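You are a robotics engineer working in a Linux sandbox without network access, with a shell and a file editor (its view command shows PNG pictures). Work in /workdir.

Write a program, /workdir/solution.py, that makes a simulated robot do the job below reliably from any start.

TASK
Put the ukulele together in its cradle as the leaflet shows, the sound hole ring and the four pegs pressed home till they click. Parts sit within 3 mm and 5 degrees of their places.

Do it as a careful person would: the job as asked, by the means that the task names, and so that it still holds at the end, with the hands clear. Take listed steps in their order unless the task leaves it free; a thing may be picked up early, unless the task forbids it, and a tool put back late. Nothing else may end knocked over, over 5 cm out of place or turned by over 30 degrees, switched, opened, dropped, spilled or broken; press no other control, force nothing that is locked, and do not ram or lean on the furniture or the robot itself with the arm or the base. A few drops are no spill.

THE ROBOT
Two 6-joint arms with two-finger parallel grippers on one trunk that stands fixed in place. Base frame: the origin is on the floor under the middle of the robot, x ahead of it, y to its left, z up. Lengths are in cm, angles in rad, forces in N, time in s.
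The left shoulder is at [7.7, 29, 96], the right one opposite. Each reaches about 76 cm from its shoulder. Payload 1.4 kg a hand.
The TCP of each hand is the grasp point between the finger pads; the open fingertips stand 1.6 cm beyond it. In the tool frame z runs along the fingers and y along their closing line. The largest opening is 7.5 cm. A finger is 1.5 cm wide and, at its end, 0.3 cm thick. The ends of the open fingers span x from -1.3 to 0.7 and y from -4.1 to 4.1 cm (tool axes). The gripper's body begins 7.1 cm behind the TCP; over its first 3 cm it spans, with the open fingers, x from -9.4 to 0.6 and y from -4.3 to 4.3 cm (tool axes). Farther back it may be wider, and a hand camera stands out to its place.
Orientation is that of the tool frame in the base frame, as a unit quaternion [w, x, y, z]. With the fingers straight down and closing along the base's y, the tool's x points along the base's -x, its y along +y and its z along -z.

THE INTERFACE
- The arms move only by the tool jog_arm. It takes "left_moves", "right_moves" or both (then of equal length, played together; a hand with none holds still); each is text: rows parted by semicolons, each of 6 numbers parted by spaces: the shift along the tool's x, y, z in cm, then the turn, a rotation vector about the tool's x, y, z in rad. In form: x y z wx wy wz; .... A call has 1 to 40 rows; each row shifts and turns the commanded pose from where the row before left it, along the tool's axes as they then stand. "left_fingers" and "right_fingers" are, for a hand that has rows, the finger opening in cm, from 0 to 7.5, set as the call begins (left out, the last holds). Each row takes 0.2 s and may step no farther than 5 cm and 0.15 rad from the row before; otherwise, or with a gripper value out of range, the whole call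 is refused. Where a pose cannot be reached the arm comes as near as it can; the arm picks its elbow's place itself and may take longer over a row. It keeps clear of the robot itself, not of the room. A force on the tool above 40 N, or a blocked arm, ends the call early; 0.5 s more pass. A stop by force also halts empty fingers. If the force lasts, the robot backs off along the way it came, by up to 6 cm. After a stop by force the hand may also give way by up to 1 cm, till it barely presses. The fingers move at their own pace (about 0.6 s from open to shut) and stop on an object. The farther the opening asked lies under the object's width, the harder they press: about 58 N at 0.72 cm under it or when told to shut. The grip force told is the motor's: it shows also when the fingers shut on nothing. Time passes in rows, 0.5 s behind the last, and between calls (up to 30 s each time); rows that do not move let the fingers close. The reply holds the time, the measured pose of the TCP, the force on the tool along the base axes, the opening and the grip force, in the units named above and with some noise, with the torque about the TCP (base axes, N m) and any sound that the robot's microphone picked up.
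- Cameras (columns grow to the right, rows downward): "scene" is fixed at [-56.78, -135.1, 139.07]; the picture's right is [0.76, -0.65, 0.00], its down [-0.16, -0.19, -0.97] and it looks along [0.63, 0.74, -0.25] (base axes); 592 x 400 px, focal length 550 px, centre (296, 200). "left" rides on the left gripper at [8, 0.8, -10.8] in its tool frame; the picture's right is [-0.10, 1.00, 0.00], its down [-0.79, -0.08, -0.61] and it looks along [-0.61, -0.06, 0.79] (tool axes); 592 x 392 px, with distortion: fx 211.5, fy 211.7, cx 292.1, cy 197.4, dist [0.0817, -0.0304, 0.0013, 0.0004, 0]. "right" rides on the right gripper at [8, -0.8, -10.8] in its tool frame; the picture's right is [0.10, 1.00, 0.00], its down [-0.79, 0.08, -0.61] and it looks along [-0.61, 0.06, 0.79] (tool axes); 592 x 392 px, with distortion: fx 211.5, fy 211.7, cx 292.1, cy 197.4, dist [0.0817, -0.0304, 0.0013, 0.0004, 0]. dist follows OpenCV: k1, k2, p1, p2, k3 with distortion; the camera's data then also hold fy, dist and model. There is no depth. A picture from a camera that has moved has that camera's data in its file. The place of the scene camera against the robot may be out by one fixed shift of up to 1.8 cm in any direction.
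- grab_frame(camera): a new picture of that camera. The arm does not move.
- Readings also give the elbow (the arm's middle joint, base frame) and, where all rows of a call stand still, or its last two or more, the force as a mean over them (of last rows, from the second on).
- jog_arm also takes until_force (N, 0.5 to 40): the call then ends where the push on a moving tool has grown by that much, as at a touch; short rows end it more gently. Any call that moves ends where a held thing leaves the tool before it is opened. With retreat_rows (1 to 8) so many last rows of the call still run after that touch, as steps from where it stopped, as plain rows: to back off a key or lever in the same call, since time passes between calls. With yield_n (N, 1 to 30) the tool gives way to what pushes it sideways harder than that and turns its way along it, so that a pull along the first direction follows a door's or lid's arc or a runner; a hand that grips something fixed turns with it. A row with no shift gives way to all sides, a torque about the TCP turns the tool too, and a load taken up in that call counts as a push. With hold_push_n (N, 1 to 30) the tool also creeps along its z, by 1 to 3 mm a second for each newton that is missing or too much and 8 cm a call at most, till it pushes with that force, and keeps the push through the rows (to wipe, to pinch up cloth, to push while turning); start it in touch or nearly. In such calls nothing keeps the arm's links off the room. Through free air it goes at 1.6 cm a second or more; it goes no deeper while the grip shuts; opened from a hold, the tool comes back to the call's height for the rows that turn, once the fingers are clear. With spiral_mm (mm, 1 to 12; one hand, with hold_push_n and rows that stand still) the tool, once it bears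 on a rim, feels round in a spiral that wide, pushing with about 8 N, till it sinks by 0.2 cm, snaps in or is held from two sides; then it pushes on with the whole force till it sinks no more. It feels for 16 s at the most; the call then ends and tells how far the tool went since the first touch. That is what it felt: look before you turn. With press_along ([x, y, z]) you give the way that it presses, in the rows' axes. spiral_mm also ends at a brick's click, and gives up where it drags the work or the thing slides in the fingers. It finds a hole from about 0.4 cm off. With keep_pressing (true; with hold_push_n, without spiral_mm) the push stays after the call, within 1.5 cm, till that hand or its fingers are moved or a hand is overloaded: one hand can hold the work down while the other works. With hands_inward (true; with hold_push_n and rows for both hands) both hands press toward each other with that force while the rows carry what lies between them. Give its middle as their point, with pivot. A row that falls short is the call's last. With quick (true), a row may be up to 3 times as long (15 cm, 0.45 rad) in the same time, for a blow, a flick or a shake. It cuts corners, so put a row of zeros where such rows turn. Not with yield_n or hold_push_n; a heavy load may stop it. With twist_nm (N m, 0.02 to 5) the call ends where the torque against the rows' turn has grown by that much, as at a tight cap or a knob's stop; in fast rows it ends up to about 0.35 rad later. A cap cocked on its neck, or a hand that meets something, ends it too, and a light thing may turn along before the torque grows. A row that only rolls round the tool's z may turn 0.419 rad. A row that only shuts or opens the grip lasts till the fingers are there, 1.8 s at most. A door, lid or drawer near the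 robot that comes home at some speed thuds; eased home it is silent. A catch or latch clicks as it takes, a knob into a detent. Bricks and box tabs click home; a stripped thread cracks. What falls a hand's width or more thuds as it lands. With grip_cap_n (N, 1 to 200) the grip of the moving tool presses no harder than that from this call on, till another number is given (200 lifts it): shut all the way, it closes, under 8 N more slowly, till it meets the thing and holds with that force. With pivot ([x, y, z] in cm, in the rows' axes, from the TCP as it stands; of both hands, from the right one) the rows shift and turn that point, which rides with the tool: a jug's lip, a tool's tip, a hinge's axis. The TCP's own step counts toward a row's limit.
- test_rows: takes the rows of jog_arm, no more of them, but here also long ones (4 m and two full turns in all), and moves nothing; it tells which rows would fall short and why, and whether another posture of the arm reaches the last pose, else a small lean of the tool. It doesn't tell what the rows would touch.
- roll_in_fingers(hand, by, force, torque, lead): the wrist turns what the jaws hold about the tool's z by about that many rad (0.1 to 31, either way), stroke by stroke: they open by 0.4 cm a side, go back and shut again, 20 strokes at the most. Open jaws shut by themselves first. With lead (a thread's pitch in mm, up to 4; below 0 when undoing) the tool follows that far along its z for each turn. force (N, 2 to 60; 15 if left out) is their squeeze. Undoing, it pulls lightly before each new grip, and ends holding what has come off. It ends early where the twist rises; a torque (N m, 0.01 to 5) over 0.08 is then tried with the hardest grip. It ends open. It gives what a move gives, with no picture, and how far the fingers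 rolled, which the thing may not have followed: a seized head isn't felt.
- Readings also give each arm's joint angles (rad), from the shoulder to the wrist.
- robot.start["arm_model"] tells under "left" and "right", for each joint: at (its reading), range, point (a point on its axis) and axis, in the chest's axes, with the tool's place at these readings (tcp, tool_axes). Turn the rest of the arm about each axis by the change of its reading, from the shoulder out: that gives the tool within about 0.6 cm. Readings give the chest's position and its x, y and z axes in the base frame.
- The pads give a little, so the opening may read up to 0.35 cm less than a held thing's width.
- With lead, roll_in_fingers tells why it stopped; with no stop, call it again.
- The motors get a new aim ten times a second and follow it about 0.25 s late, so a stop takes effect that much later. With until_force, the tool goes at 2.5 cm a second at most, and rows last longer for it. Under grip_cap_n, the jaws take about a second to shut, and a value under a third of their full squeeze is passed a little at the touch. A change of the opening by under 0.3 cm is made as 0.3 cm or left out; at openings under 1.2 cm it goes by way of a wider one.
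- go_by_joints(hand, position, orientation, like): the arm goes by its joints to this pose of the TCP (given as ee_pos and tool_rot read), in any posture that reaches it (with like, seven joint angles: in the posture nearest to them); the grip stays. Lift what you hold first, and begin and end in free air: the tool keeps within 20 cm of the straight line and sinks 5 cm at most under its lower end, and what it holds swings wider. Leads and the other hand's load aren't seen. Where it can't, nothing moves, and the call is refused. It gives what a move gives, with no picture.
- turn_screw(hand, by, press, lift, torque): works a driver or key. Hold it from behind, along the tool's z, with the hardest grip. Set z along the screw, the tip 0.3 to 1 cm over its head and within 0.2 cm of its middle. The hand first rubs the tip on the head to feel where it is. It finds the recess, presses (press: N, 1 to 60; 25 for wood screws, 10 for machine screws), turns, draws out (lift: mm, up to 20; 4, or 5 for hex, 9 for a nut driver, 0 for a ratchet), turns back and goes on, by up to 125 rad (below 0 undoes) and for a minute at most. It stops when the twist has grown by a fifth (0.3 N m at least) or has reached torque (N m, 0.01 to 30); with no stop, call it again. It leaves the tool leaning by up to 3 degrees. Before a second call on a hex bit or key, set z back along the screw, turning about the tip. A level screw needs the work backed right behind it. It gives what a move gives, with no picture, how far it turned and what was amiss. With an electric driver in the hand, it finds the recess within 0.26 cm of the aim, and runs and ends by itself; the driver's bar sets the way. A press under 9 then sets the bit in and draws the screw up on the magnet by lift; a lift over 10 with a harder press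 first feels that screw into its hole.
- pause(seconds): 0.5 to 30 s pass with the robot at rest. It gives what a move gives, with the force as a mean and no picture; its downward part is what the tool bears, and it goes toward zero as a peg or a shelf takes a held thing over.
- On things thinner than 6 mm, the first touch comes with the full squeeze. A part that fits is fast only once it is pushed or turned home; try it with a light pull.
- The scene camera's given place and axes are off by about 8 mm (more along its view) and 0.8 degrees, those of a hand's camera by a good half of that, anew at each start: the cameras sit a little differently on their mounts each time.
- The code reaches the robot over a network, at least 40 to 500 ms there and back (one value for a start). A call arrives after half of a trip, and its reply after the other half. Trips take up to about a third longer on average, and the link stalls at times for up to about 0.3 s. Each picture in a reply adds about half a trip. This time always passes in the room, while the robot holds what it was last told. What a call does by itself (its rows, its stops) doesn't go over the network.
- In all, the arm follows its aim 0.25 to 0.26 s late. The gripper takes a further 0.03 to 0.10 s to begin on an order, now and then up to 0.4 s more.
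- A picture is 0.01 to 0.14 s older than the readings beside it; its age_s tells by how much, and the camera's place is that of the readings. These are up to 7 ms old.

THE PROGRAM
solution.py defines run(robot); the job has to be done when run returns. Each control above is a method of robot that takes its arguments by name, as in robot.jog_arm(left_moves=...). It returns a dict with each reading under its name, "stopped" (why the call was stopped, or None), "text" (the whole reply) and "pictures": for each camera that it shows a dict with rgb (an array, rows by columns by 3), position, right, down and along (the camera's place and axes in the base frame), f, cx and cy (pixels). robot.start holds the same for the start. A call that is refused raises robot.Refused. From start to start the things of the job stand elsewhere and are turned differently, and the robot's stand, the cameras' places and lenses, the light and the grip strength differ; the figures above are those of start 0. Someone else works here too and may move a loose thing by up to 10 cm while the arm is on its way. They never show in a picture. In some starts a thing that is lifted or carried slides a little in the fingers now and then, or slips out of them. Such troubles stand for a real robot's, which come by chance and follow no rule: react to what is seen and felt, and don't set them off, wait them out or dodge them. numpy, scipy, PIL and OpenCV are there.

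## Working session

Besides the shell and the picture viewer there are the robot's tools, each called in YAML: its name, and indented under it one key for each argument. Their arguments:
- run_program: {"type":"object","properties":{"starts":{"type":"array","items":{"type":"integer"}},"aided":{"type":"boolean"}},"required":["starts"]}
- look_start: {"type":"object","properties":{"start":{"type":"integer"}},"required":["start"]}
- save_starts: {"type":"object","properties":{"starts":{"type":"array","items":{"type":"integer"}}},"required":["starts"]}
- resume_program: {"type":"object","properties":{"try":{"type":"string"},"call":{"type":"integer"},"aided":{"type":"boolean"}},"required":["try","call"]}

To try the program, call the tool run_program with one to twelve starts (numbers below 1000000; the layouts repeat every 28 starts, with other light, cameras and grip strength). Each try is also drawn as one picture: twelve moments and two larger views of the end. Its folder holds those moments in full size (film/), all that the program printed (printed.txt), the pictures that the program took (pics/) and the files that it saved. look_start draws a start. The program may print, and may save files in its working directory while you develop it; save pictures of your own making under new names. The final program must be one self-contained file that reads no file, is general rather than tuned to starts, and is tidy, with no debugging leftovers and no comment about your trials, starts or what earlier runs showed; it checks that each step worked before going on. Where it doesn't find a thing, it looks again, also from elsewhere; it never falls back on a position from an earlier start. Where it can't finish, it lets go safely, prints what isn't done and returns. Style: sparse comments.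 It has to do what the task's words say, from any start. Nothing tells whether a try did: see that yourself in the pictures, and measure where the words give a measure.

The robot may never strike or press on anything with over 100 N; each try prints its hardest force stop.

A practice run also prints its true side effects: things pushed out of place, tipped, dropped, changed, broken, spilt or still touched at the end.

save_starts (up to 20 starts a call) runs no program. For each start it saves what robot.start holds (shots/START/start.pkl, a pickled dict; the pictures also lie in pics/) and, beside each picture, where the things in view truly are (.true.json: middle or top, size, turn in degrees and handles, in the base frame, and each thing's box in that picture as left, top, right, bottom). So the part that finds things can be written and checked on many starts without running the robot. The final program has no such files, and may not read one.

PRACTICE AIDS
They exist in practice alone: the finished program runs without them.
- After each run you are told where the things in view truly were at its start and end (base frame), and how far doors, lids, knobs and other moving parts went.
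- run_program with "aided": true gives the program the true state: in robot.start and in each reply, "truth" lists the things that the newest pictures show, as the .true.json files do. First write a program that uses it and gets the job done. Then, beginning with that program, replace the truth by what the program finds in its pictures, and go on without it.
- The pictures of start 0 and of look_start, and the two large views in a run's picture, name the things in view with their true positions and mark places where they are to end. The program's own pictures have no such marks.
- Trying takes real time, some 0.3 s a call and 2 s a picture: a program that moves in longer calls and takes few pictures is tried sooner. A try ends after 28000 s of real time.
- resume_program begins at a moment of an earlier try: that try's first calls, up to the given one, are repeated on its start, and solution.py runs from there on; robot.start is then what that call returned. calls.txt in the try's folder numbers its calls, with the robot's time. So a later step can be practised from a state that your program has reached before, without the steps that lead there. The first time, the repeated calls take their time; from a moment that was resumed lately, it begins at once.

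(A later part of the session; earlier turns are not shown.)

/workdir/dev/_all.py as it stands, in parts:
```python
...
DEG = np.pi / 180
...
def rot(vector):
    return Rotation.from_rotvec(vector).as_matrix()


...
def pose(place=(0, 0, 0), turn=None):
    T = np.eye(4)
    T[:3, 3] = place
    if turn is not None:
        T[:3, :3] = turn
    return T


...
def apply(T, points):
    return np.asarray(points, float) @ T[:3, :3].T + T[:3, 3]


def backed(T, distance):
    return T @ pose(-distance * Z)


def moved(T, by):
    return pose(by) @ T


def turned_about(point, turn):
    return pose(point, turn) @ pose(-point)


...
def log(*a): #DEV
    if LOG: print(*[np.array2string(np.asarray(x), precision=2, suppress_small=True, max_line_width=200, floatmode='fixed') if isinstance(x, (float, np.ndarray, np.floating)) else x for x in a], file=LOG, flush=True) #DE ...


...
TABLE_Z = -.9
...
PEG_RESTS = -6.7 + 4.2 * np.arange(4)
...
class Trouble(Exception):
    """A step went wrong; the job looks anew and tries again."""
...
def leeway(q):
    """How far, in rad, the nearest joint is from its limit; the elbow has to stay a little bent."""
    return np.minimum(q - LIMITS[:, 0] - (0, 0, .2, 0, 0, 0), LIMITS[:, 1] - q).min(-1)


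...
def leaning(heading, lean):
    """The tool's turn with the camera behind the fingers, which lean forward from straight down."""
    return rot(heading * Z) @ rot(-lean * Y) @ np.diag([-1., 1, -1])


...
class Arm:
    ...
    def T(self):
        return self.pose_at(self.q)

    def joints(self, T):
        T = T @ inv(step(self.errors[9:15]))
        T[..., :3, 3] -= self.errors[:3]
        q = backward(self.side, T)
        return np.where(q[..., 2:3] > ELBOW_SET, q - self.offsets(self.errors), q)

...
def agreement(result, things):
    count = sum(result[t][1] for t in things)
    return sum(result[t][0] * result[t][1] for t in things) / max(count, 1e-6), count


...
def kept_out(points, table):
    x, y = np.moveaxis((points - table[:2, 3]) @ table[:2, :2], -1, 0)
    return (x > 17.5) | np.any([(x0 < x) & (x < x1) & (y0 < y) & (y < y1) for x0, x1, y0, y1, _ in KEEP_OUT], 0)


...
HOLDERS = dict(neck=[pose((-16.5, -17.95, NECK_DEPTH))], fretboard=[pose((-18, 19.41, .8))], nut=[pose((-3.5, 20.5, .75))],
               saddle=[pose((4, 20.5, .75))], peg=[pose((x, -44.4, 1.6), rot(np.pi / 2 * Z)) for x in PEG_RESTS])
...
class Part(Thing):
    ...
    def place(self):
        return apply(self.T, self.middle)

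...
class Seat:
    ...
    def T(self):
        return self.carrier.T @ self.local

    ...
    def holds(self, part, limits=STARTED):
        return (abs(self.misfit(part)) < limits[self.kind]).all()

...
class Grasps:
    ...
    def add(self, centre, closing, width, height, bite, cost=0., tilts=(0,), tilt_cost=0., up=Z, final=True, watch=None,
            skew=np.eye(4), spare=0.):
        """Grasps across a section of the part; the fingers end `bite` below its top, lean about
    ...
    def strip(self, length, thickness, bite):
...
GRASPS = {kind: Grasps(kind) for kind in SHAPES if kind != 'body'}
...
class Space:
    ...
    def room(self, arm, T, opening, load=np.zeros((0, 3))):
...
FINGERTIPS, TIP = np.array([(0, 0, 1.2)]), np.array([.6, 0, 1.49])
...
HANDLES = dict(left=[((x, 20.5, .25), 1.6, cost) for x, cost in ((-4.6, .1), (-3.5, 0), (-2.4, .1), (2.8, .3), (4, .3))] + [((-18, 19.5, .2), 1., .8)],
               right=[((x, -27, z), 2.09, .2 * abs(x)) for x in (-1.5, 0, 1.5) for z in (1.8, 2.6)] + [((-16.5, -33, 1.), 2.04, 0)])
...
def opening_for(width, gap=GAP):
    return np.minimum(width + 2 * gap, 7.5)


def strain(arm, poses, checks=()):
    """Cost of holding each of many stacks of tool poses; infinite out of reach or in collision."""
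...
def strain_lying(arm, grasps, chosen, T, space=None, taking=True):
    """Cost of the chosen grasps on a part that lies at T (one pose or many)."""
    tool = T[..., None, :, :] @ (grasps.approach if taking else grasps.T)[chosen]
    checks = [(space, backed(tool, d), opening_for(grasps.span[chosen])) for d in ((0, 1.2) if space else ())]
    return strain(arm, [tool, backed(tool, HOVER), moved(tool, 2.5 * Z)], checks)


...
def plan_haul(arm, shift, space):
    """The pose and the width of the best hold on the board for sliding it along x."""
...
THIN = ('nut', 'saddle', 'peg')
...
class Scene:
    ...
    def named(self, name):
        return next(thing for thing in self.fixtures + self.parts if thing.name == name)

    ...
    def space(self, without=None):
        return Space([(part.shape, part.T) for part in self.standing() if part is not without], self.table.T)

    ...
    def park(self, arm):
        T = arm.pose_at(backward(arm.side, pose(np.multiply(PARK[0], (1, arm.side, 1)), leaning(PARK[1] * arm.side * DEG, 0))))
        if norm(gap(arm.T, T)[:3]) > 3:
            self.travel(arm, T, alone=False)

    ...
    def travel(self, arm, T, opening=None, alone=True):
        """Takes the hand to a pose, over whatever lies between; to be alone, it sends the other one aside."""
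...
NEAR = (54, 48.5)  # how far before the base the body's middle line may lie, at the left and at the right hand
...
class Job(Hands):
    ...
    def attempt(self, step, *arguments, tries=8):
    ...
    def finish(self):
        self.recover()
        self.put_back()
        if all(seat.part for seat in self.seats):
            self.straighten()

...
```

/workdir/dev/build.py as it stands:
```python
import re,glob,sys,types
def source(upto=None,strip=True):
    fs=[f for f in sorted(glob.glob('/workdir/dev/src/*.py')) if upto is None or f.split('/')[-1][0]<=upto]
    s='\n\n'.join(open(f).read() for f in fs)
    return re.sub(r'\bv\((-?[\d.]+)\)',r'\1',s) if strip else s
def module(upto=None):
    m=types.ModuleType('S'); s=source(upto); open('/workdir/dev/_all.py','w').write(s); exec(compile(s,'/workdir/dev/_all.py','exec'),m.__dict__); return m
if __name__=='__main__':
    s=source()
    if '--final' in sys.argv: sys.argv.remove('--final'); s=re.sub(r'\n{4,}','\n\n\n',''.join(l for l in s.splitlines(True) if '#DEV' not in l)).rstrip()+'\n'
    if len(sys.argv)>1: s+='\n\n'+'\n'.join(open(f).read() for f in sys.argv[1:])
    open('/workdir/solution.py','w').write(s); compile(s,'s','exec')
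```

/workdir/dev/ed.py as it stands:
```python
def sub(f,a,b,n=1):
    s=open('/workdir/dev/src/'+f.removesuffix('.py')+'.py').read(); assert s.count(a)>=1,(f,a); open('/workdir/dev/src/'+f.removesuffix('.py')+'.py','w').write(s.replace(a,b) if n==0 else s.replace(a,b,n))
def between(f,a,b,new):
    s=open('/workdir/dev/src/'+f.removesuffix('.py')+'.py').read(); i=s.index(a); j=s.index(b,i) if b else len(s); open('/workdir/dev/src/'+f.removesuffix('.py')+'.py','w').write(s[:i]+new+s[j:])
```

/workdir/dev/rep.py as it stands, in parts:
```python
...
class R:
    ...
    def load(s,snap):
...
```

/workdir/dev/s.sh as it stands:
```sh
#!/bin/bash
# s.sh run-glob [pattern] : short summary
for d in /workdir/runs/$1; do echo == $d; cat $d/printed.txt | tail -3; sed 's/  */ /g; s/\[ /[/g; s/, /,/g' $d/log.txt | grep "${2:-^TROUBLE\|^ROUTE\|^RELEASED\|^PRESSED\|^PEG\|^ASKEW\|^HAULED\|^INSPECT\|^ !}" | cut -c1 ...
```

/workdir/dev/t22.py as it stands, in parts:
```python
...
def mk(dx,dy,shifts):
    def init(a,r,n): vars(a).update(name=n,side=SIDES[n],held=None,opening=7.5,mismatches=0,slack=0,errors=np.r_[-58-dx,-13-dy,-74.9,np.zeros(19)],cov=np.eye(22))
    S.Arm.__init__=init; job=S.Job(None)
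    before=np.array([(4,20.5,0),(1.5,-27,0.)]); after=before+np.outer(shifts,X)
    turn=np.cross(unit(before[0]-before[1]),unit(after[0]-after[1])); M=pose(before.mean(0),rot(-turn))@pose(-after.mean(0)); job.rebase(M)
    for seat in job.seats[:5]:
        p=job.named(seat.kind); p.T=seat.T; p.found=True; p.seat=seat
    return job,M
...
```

View /tmp/c1.jpg

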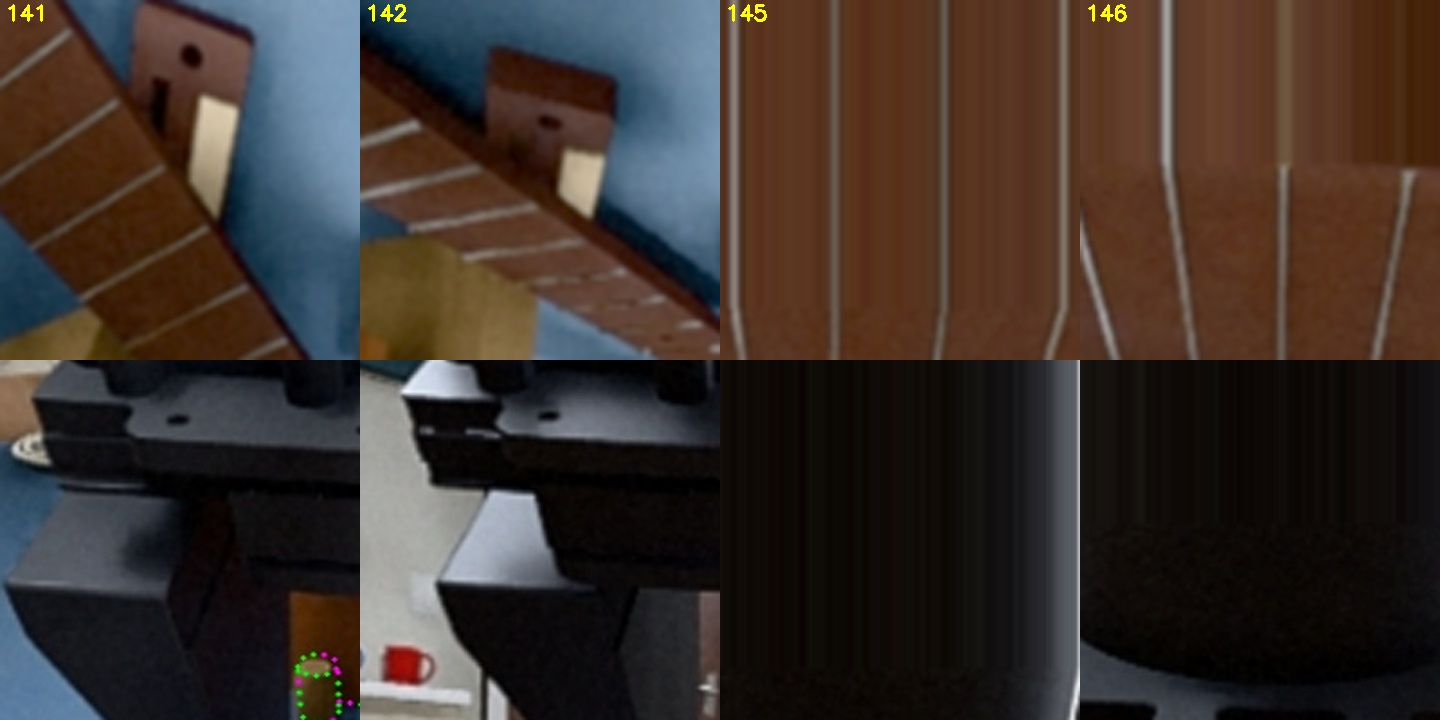

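```bash
cd /workdir/dev; cat > t27.py <<'EOF'
from t22 import *
import json,glob
seen={}
for f in sorted(glob.glob('/workdir/shots/*/pics/*scene*.true.json'))+sorted(glob.glob('/workdir/shots/*/*scene*.true.json')):
    s=int(f.split('/')[3]); d=json.load(open(f)); d=d['things'] if isinstance(d,dict) else d
    for g in glob.glob(f.rsplit('/',1)[0]+'/*.true.json'):
        e=json.load(open(g)); e=e['things'] if isinstance(e,dict) else e
        for t in e: seen.setdefault(s,{}).setdefault(t['name'].split()[-1],t)
for s in sorted(seen):
    b=seen[s].get('body'); 
    if not b: continue
    o=np.array(b['centre'][:2]); out=[]
    for k in ('saddle','nut','ring','bridge'):
        t=seen[s].get(k)
        if t: out.append('%s %s z%.1f y%d t%d'%(k,np.round(np.array(t['centre'][:2])-o,1),t['centre'][2],(t['yaw']+90)%180,t['tilt']))
    print(s,s%28,o,' | '.join(out))
EOF
python t27.py | cut -c1-200
```

```text
0 0 [63. 13.] nut [-3.5 20.5] z76.2 y0 t0 | ring [-10.5  18.2] z75.4 y73 t0 | bridge [-18.4  -2.8] z75.4 y19 t0
2 2 [58. 13.] nut [-3.5 20.5] z76.2 y0 t0 | ring [-9.9 26.8] z75.2 y160 t20 | bridge [ -7.4 -21.7] z75.4 y49 t0
3 3 [58.  8.] nut [-3.5 20.5] z76.2 y0 t0 | ring [-3.4 27.3] z75.1 y117 t16 | bridge [-10.  -32.5] z75.4 y102 t0
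8 8 [58. 18.] nut [-3.5 20.5] z76.2 y0 t0 | ring [-6.5 26.7] z75.2 y145 t21 | bridge [-23.2  -1.3] z75.2 y177 t13
9 9 [58. 23.] saddle [ 0.6 24.5] z75.4 y56 t0 | nut [-3.5 20.5] z76.2 y0 t0 | ring [-11.   20.5] z75.4 y0 t0 | bridge [-22.9  -8.1] z75.3 y35 t14
12 12 [58.  3.] saddle [ 5.  23.3] z75.4 y36 t0 | nut [-3.5 20.5] z76.2 y0 t0 | ring [-11.   20.5] z75.4 y0 t0 | bridge [ -5.4 -20.1] z75.4 y171 t0
13 13 [48. 23.] saddle [ 1.8 18.2] z75.4 y151 t0 | nut [-3.5 20.5] z76.2 y0 t0 | ring [-10.3  18.2] z75.4 y164 t0 | bridge [-21.3  -4.5] z75.4 y101 t0
17 17 [58. 23.] nut [-3.5 20.5] z76.2 y0 t0 | ring [-11.   20.5] z75.4 y0 t0 | bridge [-12.6 -15.8] z75.4 y169 t0
19 19 [53. 18.] nut [-3.5 20.5] z76.2 y0 t0 | ring [-4.9 25.8] z75.4 y72 t0 | bridge [-14.1  -9.1] z75.4 y85 t0
20 20 [58. 13.] nut [-3.5 20.5] z76.2 y0 t0 | ring [-11.   25.8] z75.4 y108 t0 | bridge [ -5.9 -23.6] z75.4 y73 t0
27 27 [58. 13.] nut [-3.5 20.5] z76.2 y0 t0 | ring [-10.3  27.2] z75.1 y39 t17 | bridge [ -6.  -21.2] z75.4 y69 t0
29 1 [58. 13.] nut [-3.5 20.5] z76.2 y0 t0 | ring [-2.  26.3] z75.4 y54 t25 | bridge [-20.9 -11.7] z75.4 y62 t0
41 13 [48. 23.] saddle [ 1.8 18.2] z75.4 y151 t0 | nut [-3.5 20.5] z76.2 y0 t0 | ring [-10.3  18.2] z75.4 y164 t0 | bridge [-21.3  -4.5] z75.4 y101 t0
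47 19 [53. 18.] saddle [13.6  7.7] z74.5 y75 t0 | nut [-3.5 20.5] z76.2 y0 t0 | ring [-4.9 25.8] z75.4 y72 t0 | bridge [-14.1  -9.1] z75.4 y85 t0
57 1 [58. 13.] saddle [ 4.  16.3] z75.4 y108 t0 | nut [-3.5 20.5] z76.2 y0 t0 | ring [-2.  26.3] z75.4 y54 t25 | bridge [-20.9 -11.7] z75.4 y62 t0
69 13 [48. 23.] saddle [ 1.8 18.2] z75.4 y151 t0 | nut [-3.5 20.5] z76.2 y0 t0 | ring [-10.3  18.2] z75.4 y164 t0 | bridge [-21.3  -4.5] z75.4 y101 t0
75 19 [53. 18.] nut [-3.5 20.5] z76.2 y0 t0 | ring [-4.9 25.8] z75.4 y72 t0 | bridge [-14.1  -9.1] z75.4 y85 t0
85 1 [58. 13.] nut [-3.5 20.5] z76.2 y0 t0 | ring [-2.  26.3] z75.4 y54 t25 | bridge [-20.9 -11.7] z75.4 y62 t0
97 13 [48. 23.] saddle [ 1.8 18.2] z75.4 y151 t0 | nut [-3.5 20.5] z76.2 y0 t0 | ring [-10.3  18.2] z75.4 y164 t0 | bridge [-21.3  -4.5] z75.4 y101 t0
103 19 [53. 18.] nut [-3.5 20.5] z76.2 y0 t0 | ring [-4.9 25.8] z75.4 y72 t0 | bridge [-14.1  -9.1] z75.4 y85 t0
113 1 [58. 13.] nut [-3.5 20.5] z76.2 y0 t0 | ring [-2.  26.3] z75.4 y54 t25 | bridge [-20.9 -11.7] z75.4 y62 t0
125 13 [48. 23.] saddle [ 1.8 18.2] z75.4 y151 t0 | nut [-3.5 20.5] z76.2 y0 t0 | ring [-10.3  18.2] z75.4 y164 t0 | bridge [-21.3  -4.5] z75.4 y101 t0
131 19 [53. 18.] saddle [13.6  7.7] z74.5 y75 t0 | nut [-3.5 20.5] z76.2 y0 t0 | ring [-4.9 25.8] z75.4 y72 t0 | bridge [-14.1  -9.1] z75.4 y85 t0
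141 1 [58. 13.] nut [-3.5 20.5] z76.2 y0 t0 | ring [-2.  26.3] z75.4 y54 t25 | bridge [-20.9 -11.7] z75.4 y62 t0
153 13 [48. 23.] saddle [ 1.8 18.2] z75.4 y151 t0 | nut [-3.5 20.5] z76.2 y0 t0 | ring [-10.3  18.2] z75.4 y164 t0 | bridge [-21.3  -4.5] z75.4 y101 t0
181 13 [48. 23.] saddle [ 1.8 18.2] z75.4 y151 t0 | nut [-3.5 20.5] z76.2 y0 t0 | ring [-10.3  18.2] z75.4 y164 t0 | bridge [-21.3  -4.5] z75.4 y101 t0
197 1 [58. 13.] nut [-3.5 20.5] z76.2 y0 t0 | ring [-2.  26.3] z75.4 y54 t25 | bridge [-20.9 -11.7] z75.4 y62 t0
209 13 [48. 23.] saddle [ 1.8 18.2] z75.4 y151 t0 | nut [-3.5 20.5] z76.2 y0 t0 | ring [-10.3  18.2] z75.4 y164 t0 | bridge [-21.3  -4.5] z75.4 y101 t0
225 1 [58. 13.] nut [-3.5 20.5] z76.2 y0 t0 | ring [-2.  26.3] z75.4 y54 t25 | bridge [-20.9 -11.7] z75.4 y62 t0
237 13 [48. 23.] saddle [ 1.8 18.2] z75.4 y151 t0 | nut [-3.5 20.5] z76.2 y0 t0 | ring [-10.3  18.2] z75.4 y164 t0 | bridge [-21.3  -4.5] z75.4 y101 t0
```

```bash
cd /workdir/dev; ./s.sh '039_start18' '^TROUBLE\|^HAUL\|saddle' 150 | tail -32; cat > t28.py <<'EOF'
from t22 import *
job,M=mk(5,-5,[min(n-58-5,0) for n in NEAR]); p=job.named('saddle'); g=GRASPS['saddle']
for yaw in (146,):
    p.T=M@pose((12.8,15.4,TABLE_Z),rot(yaw*DEG*Z)); p.found=True
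    arm=job.arms[0]; tool=p.T@g.approach; lw=leeway(arm.joints(tool)); up=g.up[:,2]>.6
    for k in np.argsort(-lw*up-9*up)[:8]: print(k,lw[k].round(2),np.round(np.arcsin(g.T[k][2,0])/DEG),g.span[k]-g.width[k],g.width[k],arm.joints(tool[k]).round(2),job.space(p).room(arm,tool[k][None],opening_for(g.span[k])))
# best orientation for the fingertip at that place
for d in (0,1,2,3,4):
  best=[]
  for a in range(-40,41,10):
    for lean in range(30,85,5):
        R=leaning(a*DEG,lean*DEG); T=pose(p.place+d*X-R@TIP,R); best.append((leeway(arm.joints(T)).round(2),a,lean,job.space(p).room(arm,T[None],1.)[0]))
  print(d,sorted([b for b in best if b[3]>0])[::-1][:4])
EOF
python t28.py
```

```text
HAUL right -15.45 5.20 [1.50 -27.00 2.60] 40.00
HAULED [12.83 3.26] 6.87 [-53.82 -11.91 -74.59] T[49.9,6.2,78.0] y-97.0 t0 T[29.8,-23.7,77.2] y-97.0 t0
HAULED [12.83 3.26] 6.87 [-46.22 -11.68 -74.43] T[49.9,6.2,78.0] y-97.0 t0 T[29.8,-23.7,77.2] y-97.0 t0
TROUBLE fill the neck does not go in
TROUBLE fill the neck does not go in
TROUBLE fill the left arm was stopped: stopped in row 5 (left hand): the held thing left the tool; the commanded pose is now the measured one
TROUBLE fill the ring lies otherwise than planned
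find saddle 0.63 [13.03 32.79 -0.34]
find saddle 0.85 [11.15 32.60 -0.35]
find saddle 0.75 [23.79 19.26 -0.35]
find saddle 0 None
find saddle 0.00 None
find saddle 0 None
find saddle 0.24 None
find saddle 0.40 None
find saddle 0 None
find saddle 0.34 None
find saddle 0.58 [30.98 -31.29 -0.75]
find saddle 0 None
find saddle 0.56 [25.05 21.98 -0.77]
TROUBLE fill a picture does not match the scene
find saddle 0.56 [25.05 21.98 -0.77]
find saddle 0 None
find saddle 0.45 None
find saddle 0.58 [11.36 32.47 -0.35]
find saddle 0.61 [10.22 32.59 -0.35]
look left 0.81 0 [0.11 0.10 0.10 0.54 0.27 0.28] body 0.44 16 saddle 0.69 19
 refit saddle 0.69 0.99 1.00
TROUBLE fill the saddle cannot be taken
look left 0.79 0 [0.17 0.01 0.03 -0.01 0.27 -0.03] saddle 0.68 46
 refit saddle 0.68 0.68 1.00
TROUBLE fill the saddle cannot be taken
221 0.67 -60.0 0.21600000000000003 0.3 [ 0.11  1.3   1.11 -0.43  1.42 -0.76] [0]
697 0.62 -60.0 0.591 0.3 [ 0.03  1.32  1.06 -0.35  1.12 -0.91] [0]
459 0.59 -60.0 0.591 0.3 [ 0.18  1.34  1.03 -0.38  1.73 -0.63] [0]
698 0.56 -52.0 0.591 0.3 [ 0.07  1.31  1.   -0.2   1.26 -0.93] [0]
153 0.56 -60.0 0.14400000000000002 0.3 [ 0.07  1.32  1.   -0.25  1.31 -0.61] [0]
222 0.56 -52.0 0.21600000000000003 0.3 [ 0.14  1.32  1.   -0.23  1.54 -0.76] [0]
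391 0.56 -60.0 0.5189999999999999 0.3 [ 0.13  1.32  1.   -0.27  1.6  -0.46] [0]
323 0.49 -60.0 0.447 0.3 [ 0.09  1.33  0.93 -0.17  1.46 -0.3 ] [0]
0 [(np.float64(-0.2), 40, 45, np.int64(1)), (np.float64(-0.2), 40, 40, np.int64(2)), (np.float64(-0.2), 40, 35, np.int64(2)), (np.float64(-0.2), 40, 30, np.int64(3))]
1 [(np.float64(-0.2), 40, 50, np.int64(2)), (np.float64(-0.2), 40, 45, np.int64(3)), (np.float64(-0.2), 40, 40, np.int64(3)), (np.float64(-0.2), 40, 35, np.int64(3))]
2 [(np.float64(-0.2), 40, 50, np.int64(2)), (np.float64(-0.2), 40, 45, np.int64(3)), (np.float64(-0.2), 40, 40, np.int64(3)), (np.float64(-0.2), 40, 30, np.int64(3))]
3 [(np.float64(-0.2), 40, 50, np.int64(3)), (np.float64(-0.2), 40, 45, np.int64(3)), (np.float64(-0.2), 40, 40, np.int64(2)), (np.float64(-0.2), 40, 30, np.int64(2))]
4 [(np.float64(-0.2), 40, 50, np.int64(3)), (np.float64(-0.2), 40, 45, np.int64(2)), (np.float64(-0.2), 40, 30, np.int64(2)), (np.float64(-0.2), 30, 50, np.int64(3))]
```

```bash
cd /workdir/dev; cat > t28.py <<'EOF'
from t22 import *
class G(Grasps):
    def saddle(self):
        self.meta=[]
        for x,yaw,tilt in itertools.product((0,1.5,-1.5),(0,15,-15,30,-30),(0,12,-12,24,-24,36,-36,44,-44)):
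            n=len(self.rows)
            self.add((x,0,.55),Y,.3,1.1,.42,0,skew=turned_about(.75*Z+x*X,rot(yaw*DEG*Z)@rot(tilt*DEG*X)),spare=.025*abs(yaw)+.006*abs(tilt))
            self.meta+=[(x,yaw,tilt)]*(len(self.rows)-n)
g=G('saddle'); meta=np.array(g.meta)
job,M=mk(5,-5,[min(n-58-5,0) for n in NEAR]); p=job.named('saddle'); arm=job.arms[0]
for yaw in (146,0,30,60,90,120):
    p.T=M@pose((12.8,15.4,TABLE_Z),rot(yaw*DEG*Z)); p.found=True
    c=strain_lying(arm,g,np.arange(len(g.T)),p.T,job.space(p)); ok=np.flatnonzero(np.isfinite(c))
    print(yaw,len(ok),[(tuple(meta[k].tolist()),round(np.arcsin(g.T[k][2,0])/DEG),round(c[k],1)) for k in ok[np.argsort(abs(meta[ok,2])*.06+abs(meta[ok,1])*.08+c[ok])][:5]])
EOF
python t28.py
```

```text
146 8 [((1.5, 0.0, -24.0), -45, np.float64(0.3)), ((1.5, 0.0, -36.0), -38, np.float64(0.3)), ((1.5, -15.0, -24.0), -45, np.float64(0.2)), ((0.0, 0.0, -24.0), -45, np.float64(1.9)), ((1.5, 0.0, -36.0), -45, np.float64(1.6))]
0 1 [((-1.5, -15.0, 24.0), -45, np.float64(1.4))]
30 1 [((0.0, 0.0, -36.0), -38, np.float64(2.9))]
60 13 [((-1.5, 0.0, -36.0), -38, np.float64(0.2)), ((0.0, 0.0, -36.0), -45, np.float64(0.3)), ((-1.5, 0.0, -36.0), -45, np.float64(0.3)), ((0.0, 0.0, -36.0), -38, np.float64(0.5)), ((1.5, 0.0, -36.0), -45, np.float64(0.7))]
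90 0 []
120 14 [((1.5, 0.0, -36.0), -38, np.float64(0.0)), ((0.0, 0.0, -36.0), -38, np.float64(0.1)), ((1.5, 0.0, -36.0), -30, np.float64(0.2)), ((0.0, 0.0, -36.0), -45, np.float64(0.3)), ((-1.5, 0.0, -36.0), -45, np.float64(0.4))]
```

```bash
cd /workdir/runs/039_start18; awk '/^CHECKPOINT 8/{f=1} f{print}' log.txt | sed 's/  */ /g; s/\[ /[/g' | grep -v "^travel" | cut -c1-130 | head -40; grep -n "find saddle" log.txt | head -8
```

```text
CHECKPOINT 8 done 5 call 1179 pics 121 t 1742
find saddle 0.63 [13.03 32.79 -0.34]
look left 0.94 0 [0.13 0.03 -0.06 0.21 0.17 0.09]
 snap 130
find saddle 0.85 [11.15 32.60 -0.35]
look left 0.91 0 [-0.25 0.09 0.00 0.01 -0.02 -0.17]
 snap 131
find saddle 0.75 [23.79 19.26 -0.35]
look left 0.00 0 [0.00 0.00 0.00 0.00 0.00 0.00]
 snap 132
find saddle 0 None
look left 0.71 0 [0.32 -0.18 0.37 -0.01 0.02 0.13] body 0.65 155
 snap 133
find saddle 0.00 None
look left 0.77 0 [-0.15 -0.04 -0.10 0.14 -0.09 -0.11] body 0.66 116
 snap 134
find saddle 0 None
look left 0.70 0 [-0.17 0.18 -0.03 0.28 0.08 0.23] body 0.84 128 neck 0.00 0
 snap 135
find saddle 0.24 None
look left 0.75 0 [-0.05 0.08 0.16 -0.14 0.20 -0.01] body 0.71 45 neck 0.72 156
 snap 136
find saddle 0.40 None
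look left 0.00 0 [0.00 0.00 0.00 0.00 0.00 0.00]
 snap 137
find saddle 0 None
look right 0.77 0 [-0.22 0.37 -0.14 -0.41 -0.41 -0.24] neck 0.77 428 peg 0.22 69 peg 0.81 79 peg 0.89 59 peg 0.37 90
 refit peg 0.93 0.94 1.00
 refit peg 0.68 0.98 1.00
 snap 138
find saddle 0.34 None
look right 0.70 0 [0.22 -0.20 0.07 0.53 0.56 0.16] body 0.75 149 neck 0.68 182
 snap 139
find saddle 0.58 [30.98 -31.29 -0.75]
look right 0.00 0 [0.00 0.00 0.00 0.00 0.00 0.00]
 snap 140
find saddle 0 None
look right 0.73 0 [0.14 0.21 0.01 -0.21 0.15 -0.53] body 0.73 117
 snap 141
find saddle 0.56 [25.05 21.98 -0.77]
34:find saddle 0.72 [ 16.12 -43.00  -0.73]
39:find saddle 0.54 [ 15.05 -41.35  -0.75]
43:find saddle 0.55 [ 15.06 -41.54  -0.75]
48:find saddle 0.51 [12.81 15.38 -0.35]
52:find saddle 0.58 [11.11 15.50  0.60]
56:find saddle 0.24 None
1089:find saddle 0.63 [13.03 32.79 -0.34]
1093:find saddle 0.85 [11.15 32.60 -0.35]
```

```bash
cd /workdir/runs/039_start18; python -c "
import cv2,numpy as np
ims=[cv2.resize(cv2.imread('o%03d.jpg'%k),(592,392),interpolation=cv2.INTER_AREA) for k in (130,131,132,141)]
cv2.imwrite('/tmp/c.jpg',np.vstack([np.hstack(ims[:2]),np.hstack(ims[2:])]))"
```

```text
(no output)
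```

View /tmp/c.jpg

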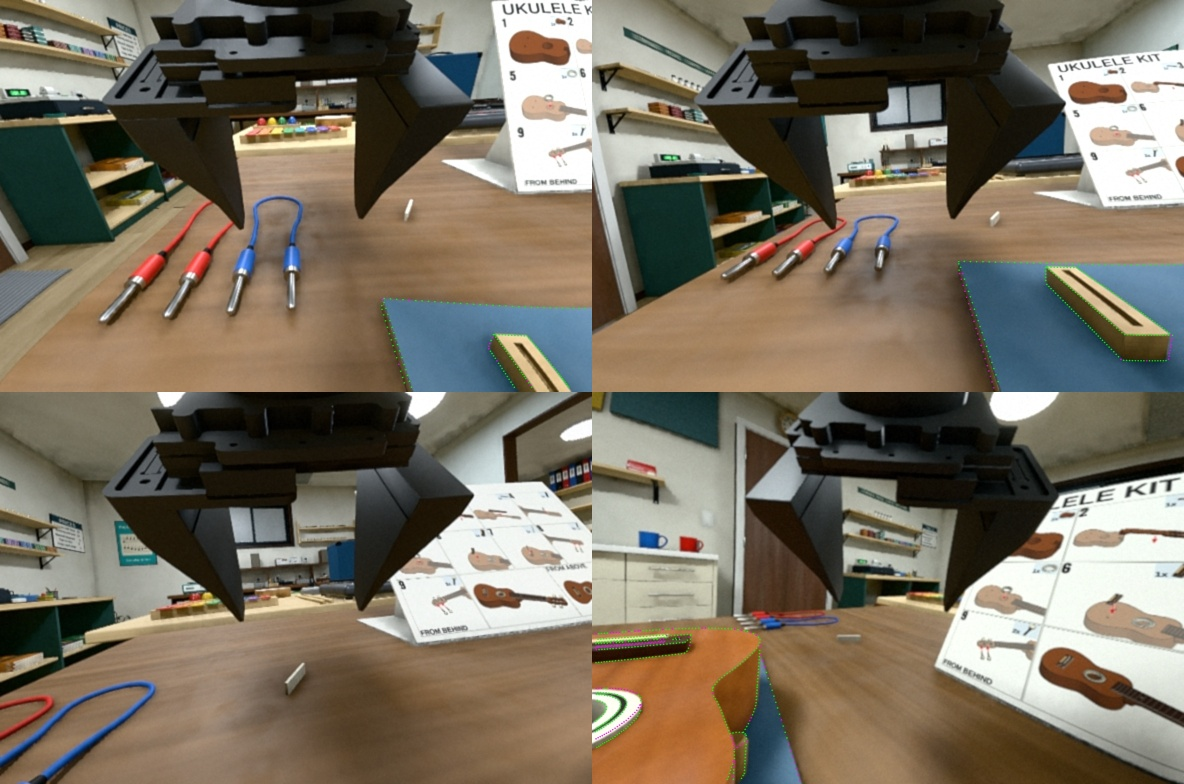

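```bash
cd /workdir/dev; cat > /tmp/e3.py <<'EOF'
from ed import sub, between
sub('h_scene', """            share = agreement(result, {*self.fixtures, *(part for part in free if not part.riding and result[part][0] > .5)})[0]
""", """            share, count = agreement(result, {*self.fixtures, *(part for part in free if not part.riding and result[part][0] > .5)})
            share = (share * count + .6 * 8) / (count + 8)  # a picture of the bare table neither agrees nor disagrees
""")
sub('h_scene', "        count = 0 #DEV\n        log('look', arm.name, '%.2f %d' % (share, count),", "        log('look', arm.name, share,")
sub('e_find', """def kept_out(points, table):
    x, y = np.moveaxis((points - table[:2, 3]) @ table[:2, :2], -1, 0)
    return (x > 17.5) | np.any([(x0 < x) & (x < x1) & (y0 < y) & (y < y1) for""", """def kept_out(points, table, margin=0.):
    x, y = np.moveaxis((points - table[:2, 3]) @ table[:2, :2], -1, 0)
    return (x > 17.5) | np.any([(x0 < x) & (x < x1) & (y0 - margin < y) & (y < y1 + margin) for""")
sub('h_scene', "if kept_out(part.place[:2], self.table.T) or", "if kept_out(part.place[:2], self.table.T, 1.3 * (part.name in THIN)) or")
between('f_parts', "    def strip(self", "        self.add((0, 0, .55), X, length, 1.1, .6, 1.)", """    def strip(self, length, thickness, bite):
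        middle = itertools.product([0], (0, 15, -15, 30, -30), (0, 12, -12, 24, -24, 36, -36))
        ends = itertools.product((length / 3, -length / 3), (0, 15, -15), (24, -24, 36, -36))
        for x, yaw, tilt in (*middle, *ends):
            self.add((x, 0, .55), Y, thickness, 1.1, bite, .08 * abs(yaw) + .06 * abs(tilt), final=not x,
                     skew=turned_about((x, 0, .75), rot(yaw * DEG * Z) @ rot(tilt * DEG * X)), spare=.025 * abs(yaw) + .006 * abs(tilt))
""")
sub('a_base', "return pose(point, turn) @ pose(-point)", "return pose(point, turn) @ pose(np.negative(point))")
between('j_job', "        for _ in range(3):\n            for seat in self.seats:", "    def finish(", """        for _ in range(8):
            try:
                for seat in self.seats:
                    if not seat.part:
                        self.attempt(self.fill, seat, tries=4)
                self.attempt(self.straighten)
            except Trouble as trouble:
                print('Checking the work so far, since', trouble)
                self.attempt(self.recover)
            self.attempt(self.inspect)
            if all(seat.part for seat in self.seats):
                return

""")
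EOF
PYTHONPATH=. python /tmp/e3.py; cd /workdir/runs/039_start3;  awk '/^CHECKPOINT 18/{f=1} f{print}' log.txt | sed 's/  */ /g; s/\[ /[/g' | cut -c1-200 | head -70
```

```text
CHECKPOINT 18 done 10 call 1449 pics 162 t 2060
HAUL left 5.25 4.39 [-3.50 20.50 0.25] 45.00
HAUL right 9.82 6.10 [-16.50 -33.00 1.00] 15.00
travel left (np.int64(4), 0, 0) [-31.77 32.46 24.05]
travel left (np.int64(4), 0, 0) [-6.25 20.50 3.85]
look left 0.90 0 [-0.11 0.08 0.11 -0.06 -0.30 -0.10] body 0.96 131
 snap 187
 adv 1.57 0 [0.05 -0.03 0.05] [-4.34 20.47 2.04] [-0.08 -0.15 -0.06] T[48.4, -19.3, 78.7] y-95.0 t0
 adv 1.07 0.45 [-0.08 -0.08 -0.08] [-4.12 20.42 1.56] [0.18 0.25 0.16] T[48.4, -19.3, 78.7] y-95.0 t0
 adv 0.71 0.45 [-0.15 -0.01 -0.15] [-3.94 20.49 1.23] [0.01 0.17 -0.23] T[48.4, -19.3, 78.7] y-95.0 t0
 adv 0.22 0.45 [0.08 0.08 0.08] [-3.36 20.58 1.12] [-0.17 -0.16 0.01] T[48.4, -19.3, 78.7] y-95.0 t0
 adv 0.03 0.22 [0.00 0.00 0.00] [-3.30 20.50 0.90] [0.11 -0.04 0.13] T[48.4, -19.3, 78.7] y-95.0 t0
gripped board 1.60 1.68 [0.03 0.04 0.03 -0.10 -0.06 -0.28]
travel right (np.int64(4), 0, 0) [-17.08 -33.00 5.49]
look right 0.81 0 [-0.21 0.02 0.06 -0.13 -0.44 0.12] neck 0.79 66
 snap 188
 adv 1.60 0 [-0.05 0.07 -0.01] [-16.46 -32.93 2.97] [0.05 -0.17 0.03] T[48.4, -19.4, 78.7] y-95.0 t0
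 adv 1.08 0.45 [-0.33 -0.00 -0.09] [-16.60 -33.00 2.39] [0.03 0.60 -0.23] T[48.4, -19.4, 78.7] y-95.0 t0
 adv 0.69 0.45 [0.24 0.05 0.06] [-15.93 -32.95 2.17] [-0.22 -0.49 -0.22] T[48.4, -19.4, 78.7] y-95.0 t0
 adv 0.21 0.45 [0.01 -0.05 0.00] [-16.04 -33.05 1.64] [0.15 0.04 0.36] T[48.4, -19.4, 78.7] y-95.0 t0
 adv 0.06 0.21 [0.13 -0.04 0.03] [-15.88 -33.04 1.52] [0.07 -0.31 0.10] T[48.4, -19.4, 78.7] y-95.0 t0
 adv -0.08 0.15 [0.03 -0.04 0.01] [-15.94 -33.04 1.37] [0.02 -0.10 -0.15] T[48.4, -19.4, 78.7] y-95.0 t0
gripped board 2.04 1.99 [-0.05 0.02 0.00 -0.12 -0.18 0.24]
 press r 1.28 9.84 [0.00 -0.08 -0.06] [-0.42 1.55 0.17] T[48.4, -19.4, 78.7] y-95.0 t0
 press r 2.45 9.76 [0.00 -0.11 -0.02] [-0.53 1.61 0.15] T[48.4, -19.4, 78.7] y-95.0 t0
 press r 3.65 9.70 [0.00 -0.14 -0.00] [-0.61 1.48 0.11] T[48.4, -19.4, 78.7] y-95.0 t0
 press r 4.84 9.64 [0.00 -0.18 0.01] [-0.60 1.41 -0.02] T[48.4, -19.4, 78.7] y-95.0 t0
 press r 6.04 9.59 [0.00 -0.19 0.02] [-0.65 1.35 -0.05] T[48.4, -19.4, 78.7] y-95.0 t0
 press r 7.27 9.56 [0.00 -0.21 0.06] [-0.67 1.28 0.05] T[48.4, -19.4, 78.7] y-95.0 t0
 press r 8.31 9.36 [0.00 -0.23 0.07] [-0.67 1.14 0.12] T[48.6, -19.4, 78.7] y-95.0 t0
 press r 9.37 9.16 [0.00 -0.28 0.06] [-0.68 1.11 0.32] T[48.7, -19.4, 78.7] y-95.0 t0
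 press r 10.52 9.07 [0.00 -0.30 0.04] [-0.74 1.13 0.31] T[48.8, -19.4, 78.7] y-95.0 t0
 ! stopped in row 2 (right hand): the arm was blocked; the commanded pose is now the measured one
TROUBLE finish the right arm was stopped: stopped in row 2 (right hand): the arm was blocked; the commanded pose is now the measured one
HAUL left 5.22 4.39 [-3.50 20.50 0.25] 45.00
HAUL right 9.04 5.94 [-16.50 -33.00 1.00] 20.00
travel left (np.int64(4), 0, 0) [-31.53 33.01 23.98]
travel right (np.int64(4), 0, 0) [-25.19 -49.84 24.23]
travel left (np.int64(4), 0, 0) [-6.25 20.50 3.85]
look left 0.90 0 [0.02 -0.08 0.02 0.14 -0.05 0.09] body 0.98 128
 snap 189
 adv 1.65 0 [-0.02 -0.06 -0.02] [-4.47 20.44 2.03] [-0.03 -0.12 0.03] T[49.2, -19.3, 78.7] y-94.0 t0
 adv 1.16 0.45 [-0.01 -0.17 -0.01] [-4.11 20.33 1.69] [0.37 -0.17 0.04] T[49.2, -19.3, 78.7] y-94.0 t0
 adv 0.71 0.45 [0.17 0.05 0.17] [-3.62 20.55 1.55] [-0.14 -0.25 0.09] T[49.2, -19.3, 78.7] y-94.0 t0
 adv 0.33 0.45 [-0.14 -0.05 -0.14] [-3.65 20.45 0.98] [0.16 0.21 -0.03] T[49.2, -19.3, 78.7] y-94.0 t0
 adv -0.02 0.33 [0.02 0.03 0.02] [-3.25 20.53 0.88] [-0.13 -0.03 -0.15] T[49.2, -19.3, 78.7] y-94.0 t0
gripped board 1.60 1.66 [-0.04 0.05 0.05 -0.09 -0.11 0.26]
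TROUBLE finish there is no free way for the right hand
HAUL left 5.22 4.39 [-3.50 20.50 0.25] 45.00
HAUL right 9.04 5.94 [-16.50 -33.00 1.00] 20.00
travel left (np.int64(4), 0, 0) [-31.53 32.99 23.93]
travel left (np.int64(4), 0, 0) [-6.25 20.50 3.85]
look left 0.89 0 [-0.01 -0.03 -0.00 0.04 -0.02 -0.06] body 0.96 126
 snap 190
 adv 1.55 0 [-0.00 0.07 -0.00] [-4.38 20.57 1.97] [-0.17 -0.12 -0.03] T[49.2, -19.3, 78.7] y-94.0 t0
 adv 1.08 0.45 [0.19 -0.01 0.19] [-3.85 20.49 1.83] [-0.03 -0.28 0.05] T[49.2, -19.3, 78.7] y-94.0 t0
 adv 0.68 0.45 [-0.09 -0.04 -0.09] [-3.85 20.46 1.27] [0.08 0.12 0.10] T[49.2, -19.3, 78.7] y-94.0 t0
 adv 0.26 0.45 [-0.06 -0.01 -0.06] [-3.52 20.49 1.00] [-0.02 -0.05 0.10] T[49.2, -19.3, 78.7] y-94.0 t0
 adv -0.02 0.26 [0.04 -0.11 0.04] [-3.23 20.39 0.91] [0.30 -0.10 0.05] T[49.2, -19.3, 78.7] y-94.0 t0
gripped board 1.60 1.66 [-0.03 -0.00 -0.00 -0.07 0.02 0.06]
TROUBLE finish there is no free way for the right hand
HAUL left 5.22 4.39 [-3.50 20.50 0.25] 45.00
HAUL right 9.04 5.94 [-16.50 -33.00 1.00] 20.00
travel left (np.int64(4), 0, 0) [-31.53 32.96 23.93]
travel left (np.int64(4), 0, 0) [-6.25 20.50 3.85]
look left 0.91 0 [-0.00 0.04 0.00 -0.00 0.03 0.00] body 0.99 128
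 snap 191
 adv 1.69 0 [-0.03 -0.02 -0.03] [-4.51 20.48 2.04] [0.08 -0.09 0.05] T[49.2, -19.3, 78.7] y-94.0 t0
 adv 1.26 0.45 [-0.02 -0.02 -0.02] [-4.19 20.48 1.75] [0.07 -0.07 0.05] T[49.2, -19.3, 78.7] y-94.0 t0
 adv 0.79 0.45 [0.08 -0.07 0.08] [-3.76 20.43 1.52] [0.02 -0.07 0.01] T[49.2, -19.3, 78.7] y-94.0 t0
```

```bash
cd /workdir/dev; ./s.sh '03[789]_start*' '^ASKEW' 200 | grep -v "^$" | head -40; ls /workdir/runs/039_start3 | grep -v "^o[0-9]"; cat /workdir/runs/039_start3/printed.txt | tail -30 | cut -c1-300
```

```text
== /workdir/runs/037_start11
== /workdir/runs/037_start2
== /workdir/runs/037_start3
== /workdir/runs/037_start5
== /workdir/runs/038_start18
== /workdir/runs/039_start11
== /workdir/runs/039_start18
== /workdir/runs/039_start3
Gave up: there is no free way for the right hand
The ukulele is put together.
ASKEW [0.10 0.16 -0.01 0.03 0.01 -0.20] [-0.07 0.02 0.00 0.00 0.01 -0.60] T[48.3,-19.3,78.7] y-96.0 t0 T[48.3,-19.3,78.7] y-96.0 t0
ASKEW [0.07 0.19 -0.03 0.20 0.26 0.28] [-0.05 -0.05 0.00 0.01 0.02 -0.55] T[48.4,-19.3,78.7] y-95.0 t0 T[48.4,-19.3,78.7] y-95.0 t0
== /workdir/runs/039_start5
calls.txt
ck1.pkl
ck10.pkl
ck11.pkl
ck12.pkl
ck13.pkl
ck14.pkl
ck15.pkl
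ck16.pkl
ck17.pkl
ck18.pkl
ck19.pkl
ck2.pkl
ck3.pkl
ck4.pkl
ck5.pkl
ck6.pkl
ck7.pkl
ck8.pkl
ck9.pkl
dumps.pkl
film
film.png
log.txt
pics
printed.txt
solution.py
Gave up: there is no free way for the right hand
The ukulele is put together.cat: /workdir/runs/038_start18/printed.txt: No such file or directory
sed: can't read /workdir/runs/038_start18/log.txt: No such file or directory
```

```bash
cd /workdir/dev; cat > /tmp/e4.py <<'EOF'
from ed import sub, between
between('g_space', "HANDLES = dict(", "CRAMPED =", """HANDLES = dict(left=[((x, 20.5, .25), 1.6, cost) for x, cost in ((-4.6, .1), (-3.5, 0), (-2.4, .1), (2.8, .3), (4, .3))] + [((-18, 19.5, .2), 1., .8)],
               right=[((x, -27, z), 2.09, .2 * abs(x)) for x in (-1.5, 0, 1.5) for z in (1.8, 2.6)] + [((-16.5, -33, 1.), 2.04, 0)] +
                     [((x + .5, -45.62, .25), .84, -1.5) for x in PEG_RESTS[:2]])
HAND_LINES = (20, -27)
""")
between('g_space', "def plan_haul(", None, '''def plan_haul(arm, shifts, space):
    """The best hold on the board for sliding it along x by two shifts: its cost, shift, pose and width."""
    shift_at = np.poly1d(np.polyfit(HAND_LINES, shifts, 1))
    options = [(shift_at(place[1]), pose(place - R @ TIP, R), width, cost) for place, width, cost in HANDLES[arm.name]
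               for R in (leaning(0, lean * DEG) for lean in range(10, 50, 5))]
    shifts, poses, widths, costs = map(np.array, zip(*options))
    ends = np.array([moved(T, shift * X) for T, shift in zip(poses, shifts)])
    costs = costs - 6 * poses[:, 2, 2] + strain(arm, [backed(T, d) for T in (poses, ends) for d in (0, 3)],
                                                [(space, T, opening_for(widths)) for T in (poses, moved(backed(poses, 3), -1.3 * Z))])
    return [values[costs.argmin()] for values in (costs, shifts, poses, widths)]
''')
between('i_hands', "        space, holds = self.space(), {}", "        for arm, (_, T, width) in holds.items():\n            self.travel(", """        space, holds = self.space(), {}
        for arm in self.arms:
            cost, *holds[arm] = plan_haul(arm, shifts, space)
            log('HAUL', arm.name, holds[arm][0], cost, apply(holds[arm][1], TIP), np.arccos(-holds[arm][1][2, 2]) / DEG) #DEV
            if np.isinf(cost):
                raise Trouble('the board cannot be held')
        for arm in self.arms:
            self.park(arm)
""")
sub('j_job', "for y in (20, -33)]", "for y in HAND_LINES]")
EOF
PYTHONPATH=. python /tmp/e4.py; cat > t29.py <<'EOF'
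from t22 import *
for dx,dy in ((0,0),(5,0),(0,-5),(0,5),(0,10),(5,5),(0,-10),(-10,10),(10,5),(5,-5),(-5,5),(10,0)):
    job,M=mk(dx,dy,[0,0]); sh=[min(n-58-dx,0) for n in NEAR]; out=[]
    for k,T in enumerate(HOLDERS['peg']): p=job.parts[4+k]; p.T=T; p.found=True
    for p in job.parts[:4]: p.found=False
    for arm in job.arms:
        c,s,T,w=plan_haul(arm,sh,job.space()); out.append('%.1f %.1f %s %d'%(c,s,apply(T,TIP).round(0),round(np.arccos(-T[2,2])/DEG)))
    job,M=mk(dx,dy,sh)
    for k,seat in enumerate(job.seats[6:]): p=job.parts[4+k]; p.T=seat.T; p.found=True
    back=[apply(job.table.T,(0,y,0))[0] for y in HAND_LINES]
    for arm in job.arms:
        c,s,T,w=plan_haul(arm,np.maximum(back,0),job.space()); out.append('%.1f %.1f %s %d'%(c,s,apply(T,TIP).round(0),round(np.arccos(-T[2,2])/DEG)))
    print(dx,dy,' | '.join(out))
EOF
python t29.py; python t28.py | head -1;  python build.py run_a.py
```

```text
0 0 4.4 -3.9 [-3. 20.  0.] 45 | 5.6 -10.2 [-16. -33.   1.] 25 | 4.4 4.0 [-3. 20.  0.] 45 | 3.4 11.5 [ -2. -46.   0.] 45
5 0 4.4 -8.9 [-3. 20.  0.] 45 | 5.6 -15.2 [-16. -33.   1.] 25 | 4.4 9.0 [-3. 20.  0.] 45 | 3.4 16.5 [ -2. -46.   0.] 45
0 -5 4.4 -3.9 [-3. 20.  0.] 45 | 5.6 -10.2 [-16. -33.   1.] 25 | 4.4 4.0 [-3. 20.  0.] 45 | 3.4 11.5 [ -2. -46.   0.] 45
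0 5 4.4 -3.9 [-3. 20.  0.] 45 | 5.4 -10.2 [-16. -33.   1.] 45 | 4.4 4.0 [-3. 20.  0.] 45 | 3.4 11.5 [ -2. -46.   0.] 45
0 10 4.4 -3.9 [-3. 20.  0.] 45 | 5.5 -10.2 [-16. -33.   1.] 45 | 4.4 4.0 [-3. 20.  0.] 45 | 3.4 11.5 [ -6. -46.   0.] 45
5 5 4.4 -8.9 [-3. 20.  0.] 45 | 5.4 -15.2 [-16. -33.   1.] 45 | 4.4 9.0 [-3. 20.  0.] 45 | 3.4 16.5 [ -2. -46.   0.] 45
0 -10 4.4 -3.9 [-3. 20.  0.] 45 | 5.6 -10.2 [-16. -33.   1.] 25 | 4.4 4.0 [-3. 20.  0.] 45 | 3.4 11.5 [ -6. -46.   0.] 45
-10 10 4.4 0.0 [-3. 20.  0.] 45 | 5.8 0.0 [-16. -33.   1.] 20 | 4.4 0.0 [-3. 20.  0.] 45 | 3.4 0.0 [ -6. -46.   0.] 45
10 5 4.4 -13.9 [-3. 20.  0.] 45 | 5.4 -20.2 [-16. -33.   1.] 45 | 4.4 14.0 [-3. 20.  0.] 45 | 3.4 21.5 [ -2. -46.   0.] 45
5 -5 4.4 -8.9 [-3. 20.  0.] 45 | 5.6 -15.2 [-16. -33.   1.] 25 | 4.4 9.0 [-3. 20.  0.] 45 | 3.4 16.5 [ -2. -46.   0.] 45
-5 5 4.4 0.0 [-3. 20.  0.] 45 | 5.4 -5.1 [-16. -33.   1.] 45 | 4.4 0.0 [-3. 20.  0.] 45 | 3.4 6.2 [ -2. -46.   0.] 45
10 0 4.4 -13.9 [-3. 20.  0.] 45 | 5.6 -20.2 [-16. -33.   1.] 25 | 4.4 14.0 [-3. 20.  0.] 45 | 3.4 21.5 [ -2. -46.   0.] 45
146 8 [((1.5, 0.0, -24.0), -45, np.float64(0.3)), ((1.5, 0.0, -36.0), -38, np.float64(0.3)), ((1.5, -15.0, -24.0), -45, np.float64(0.2)), ((0.0, 0.0, -24.0), -45, np.float64(1.9)), ((1.5, 0.0, -36.0), -45, np.float64(1.6))]
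```

```bash
cd /workdir/dev; python - <<'EOF'
from ed import sub
sub('g_space', "for T in (poses, moved(backed(poses, 3), -1.3 * Z))])", "for T in (poses, backed(poses, 1.2))])")
EOF
python t29.py | head -4; python build.py run_a.py
```

```text
0 0 4.4 -3.9 [-3. 20.  0.] 45 | 5.7 -10.2 [-16. -33.   1.] 25 | 4.4 4.0 [-3. 20.  0.] 45 | 3.4 11.5 [ -2. -46.   0.] 45
5 0 4.4 -8.9 [-3. 20.  0.] 45 | 5.7 -15.2 [-16. -33.   1.] 25 | 4.4 9.0 [-3. 20.  0.] 45 | 3.4 16.5 [ -2. -46.   0.] 45
0 -5 4.4 -3.9 [-3. 20.  0.] 45 | 5.7 -10.2 [-16. -33.   1.] 25 | 4.4 4.0 [-3. 20.  0.] 45 | 3.4 11.5 [ -2. -46.   0.] 45
0 5 4.4 -3.9 [-3. 20.  0.] 45 | 5.4 -10.2 [-16. -33.   1.] 45 | 4.4 4.0 [-3. 20.  0.] 45 | 3.4 11.5 [ -2. -46.   0.] 45
```

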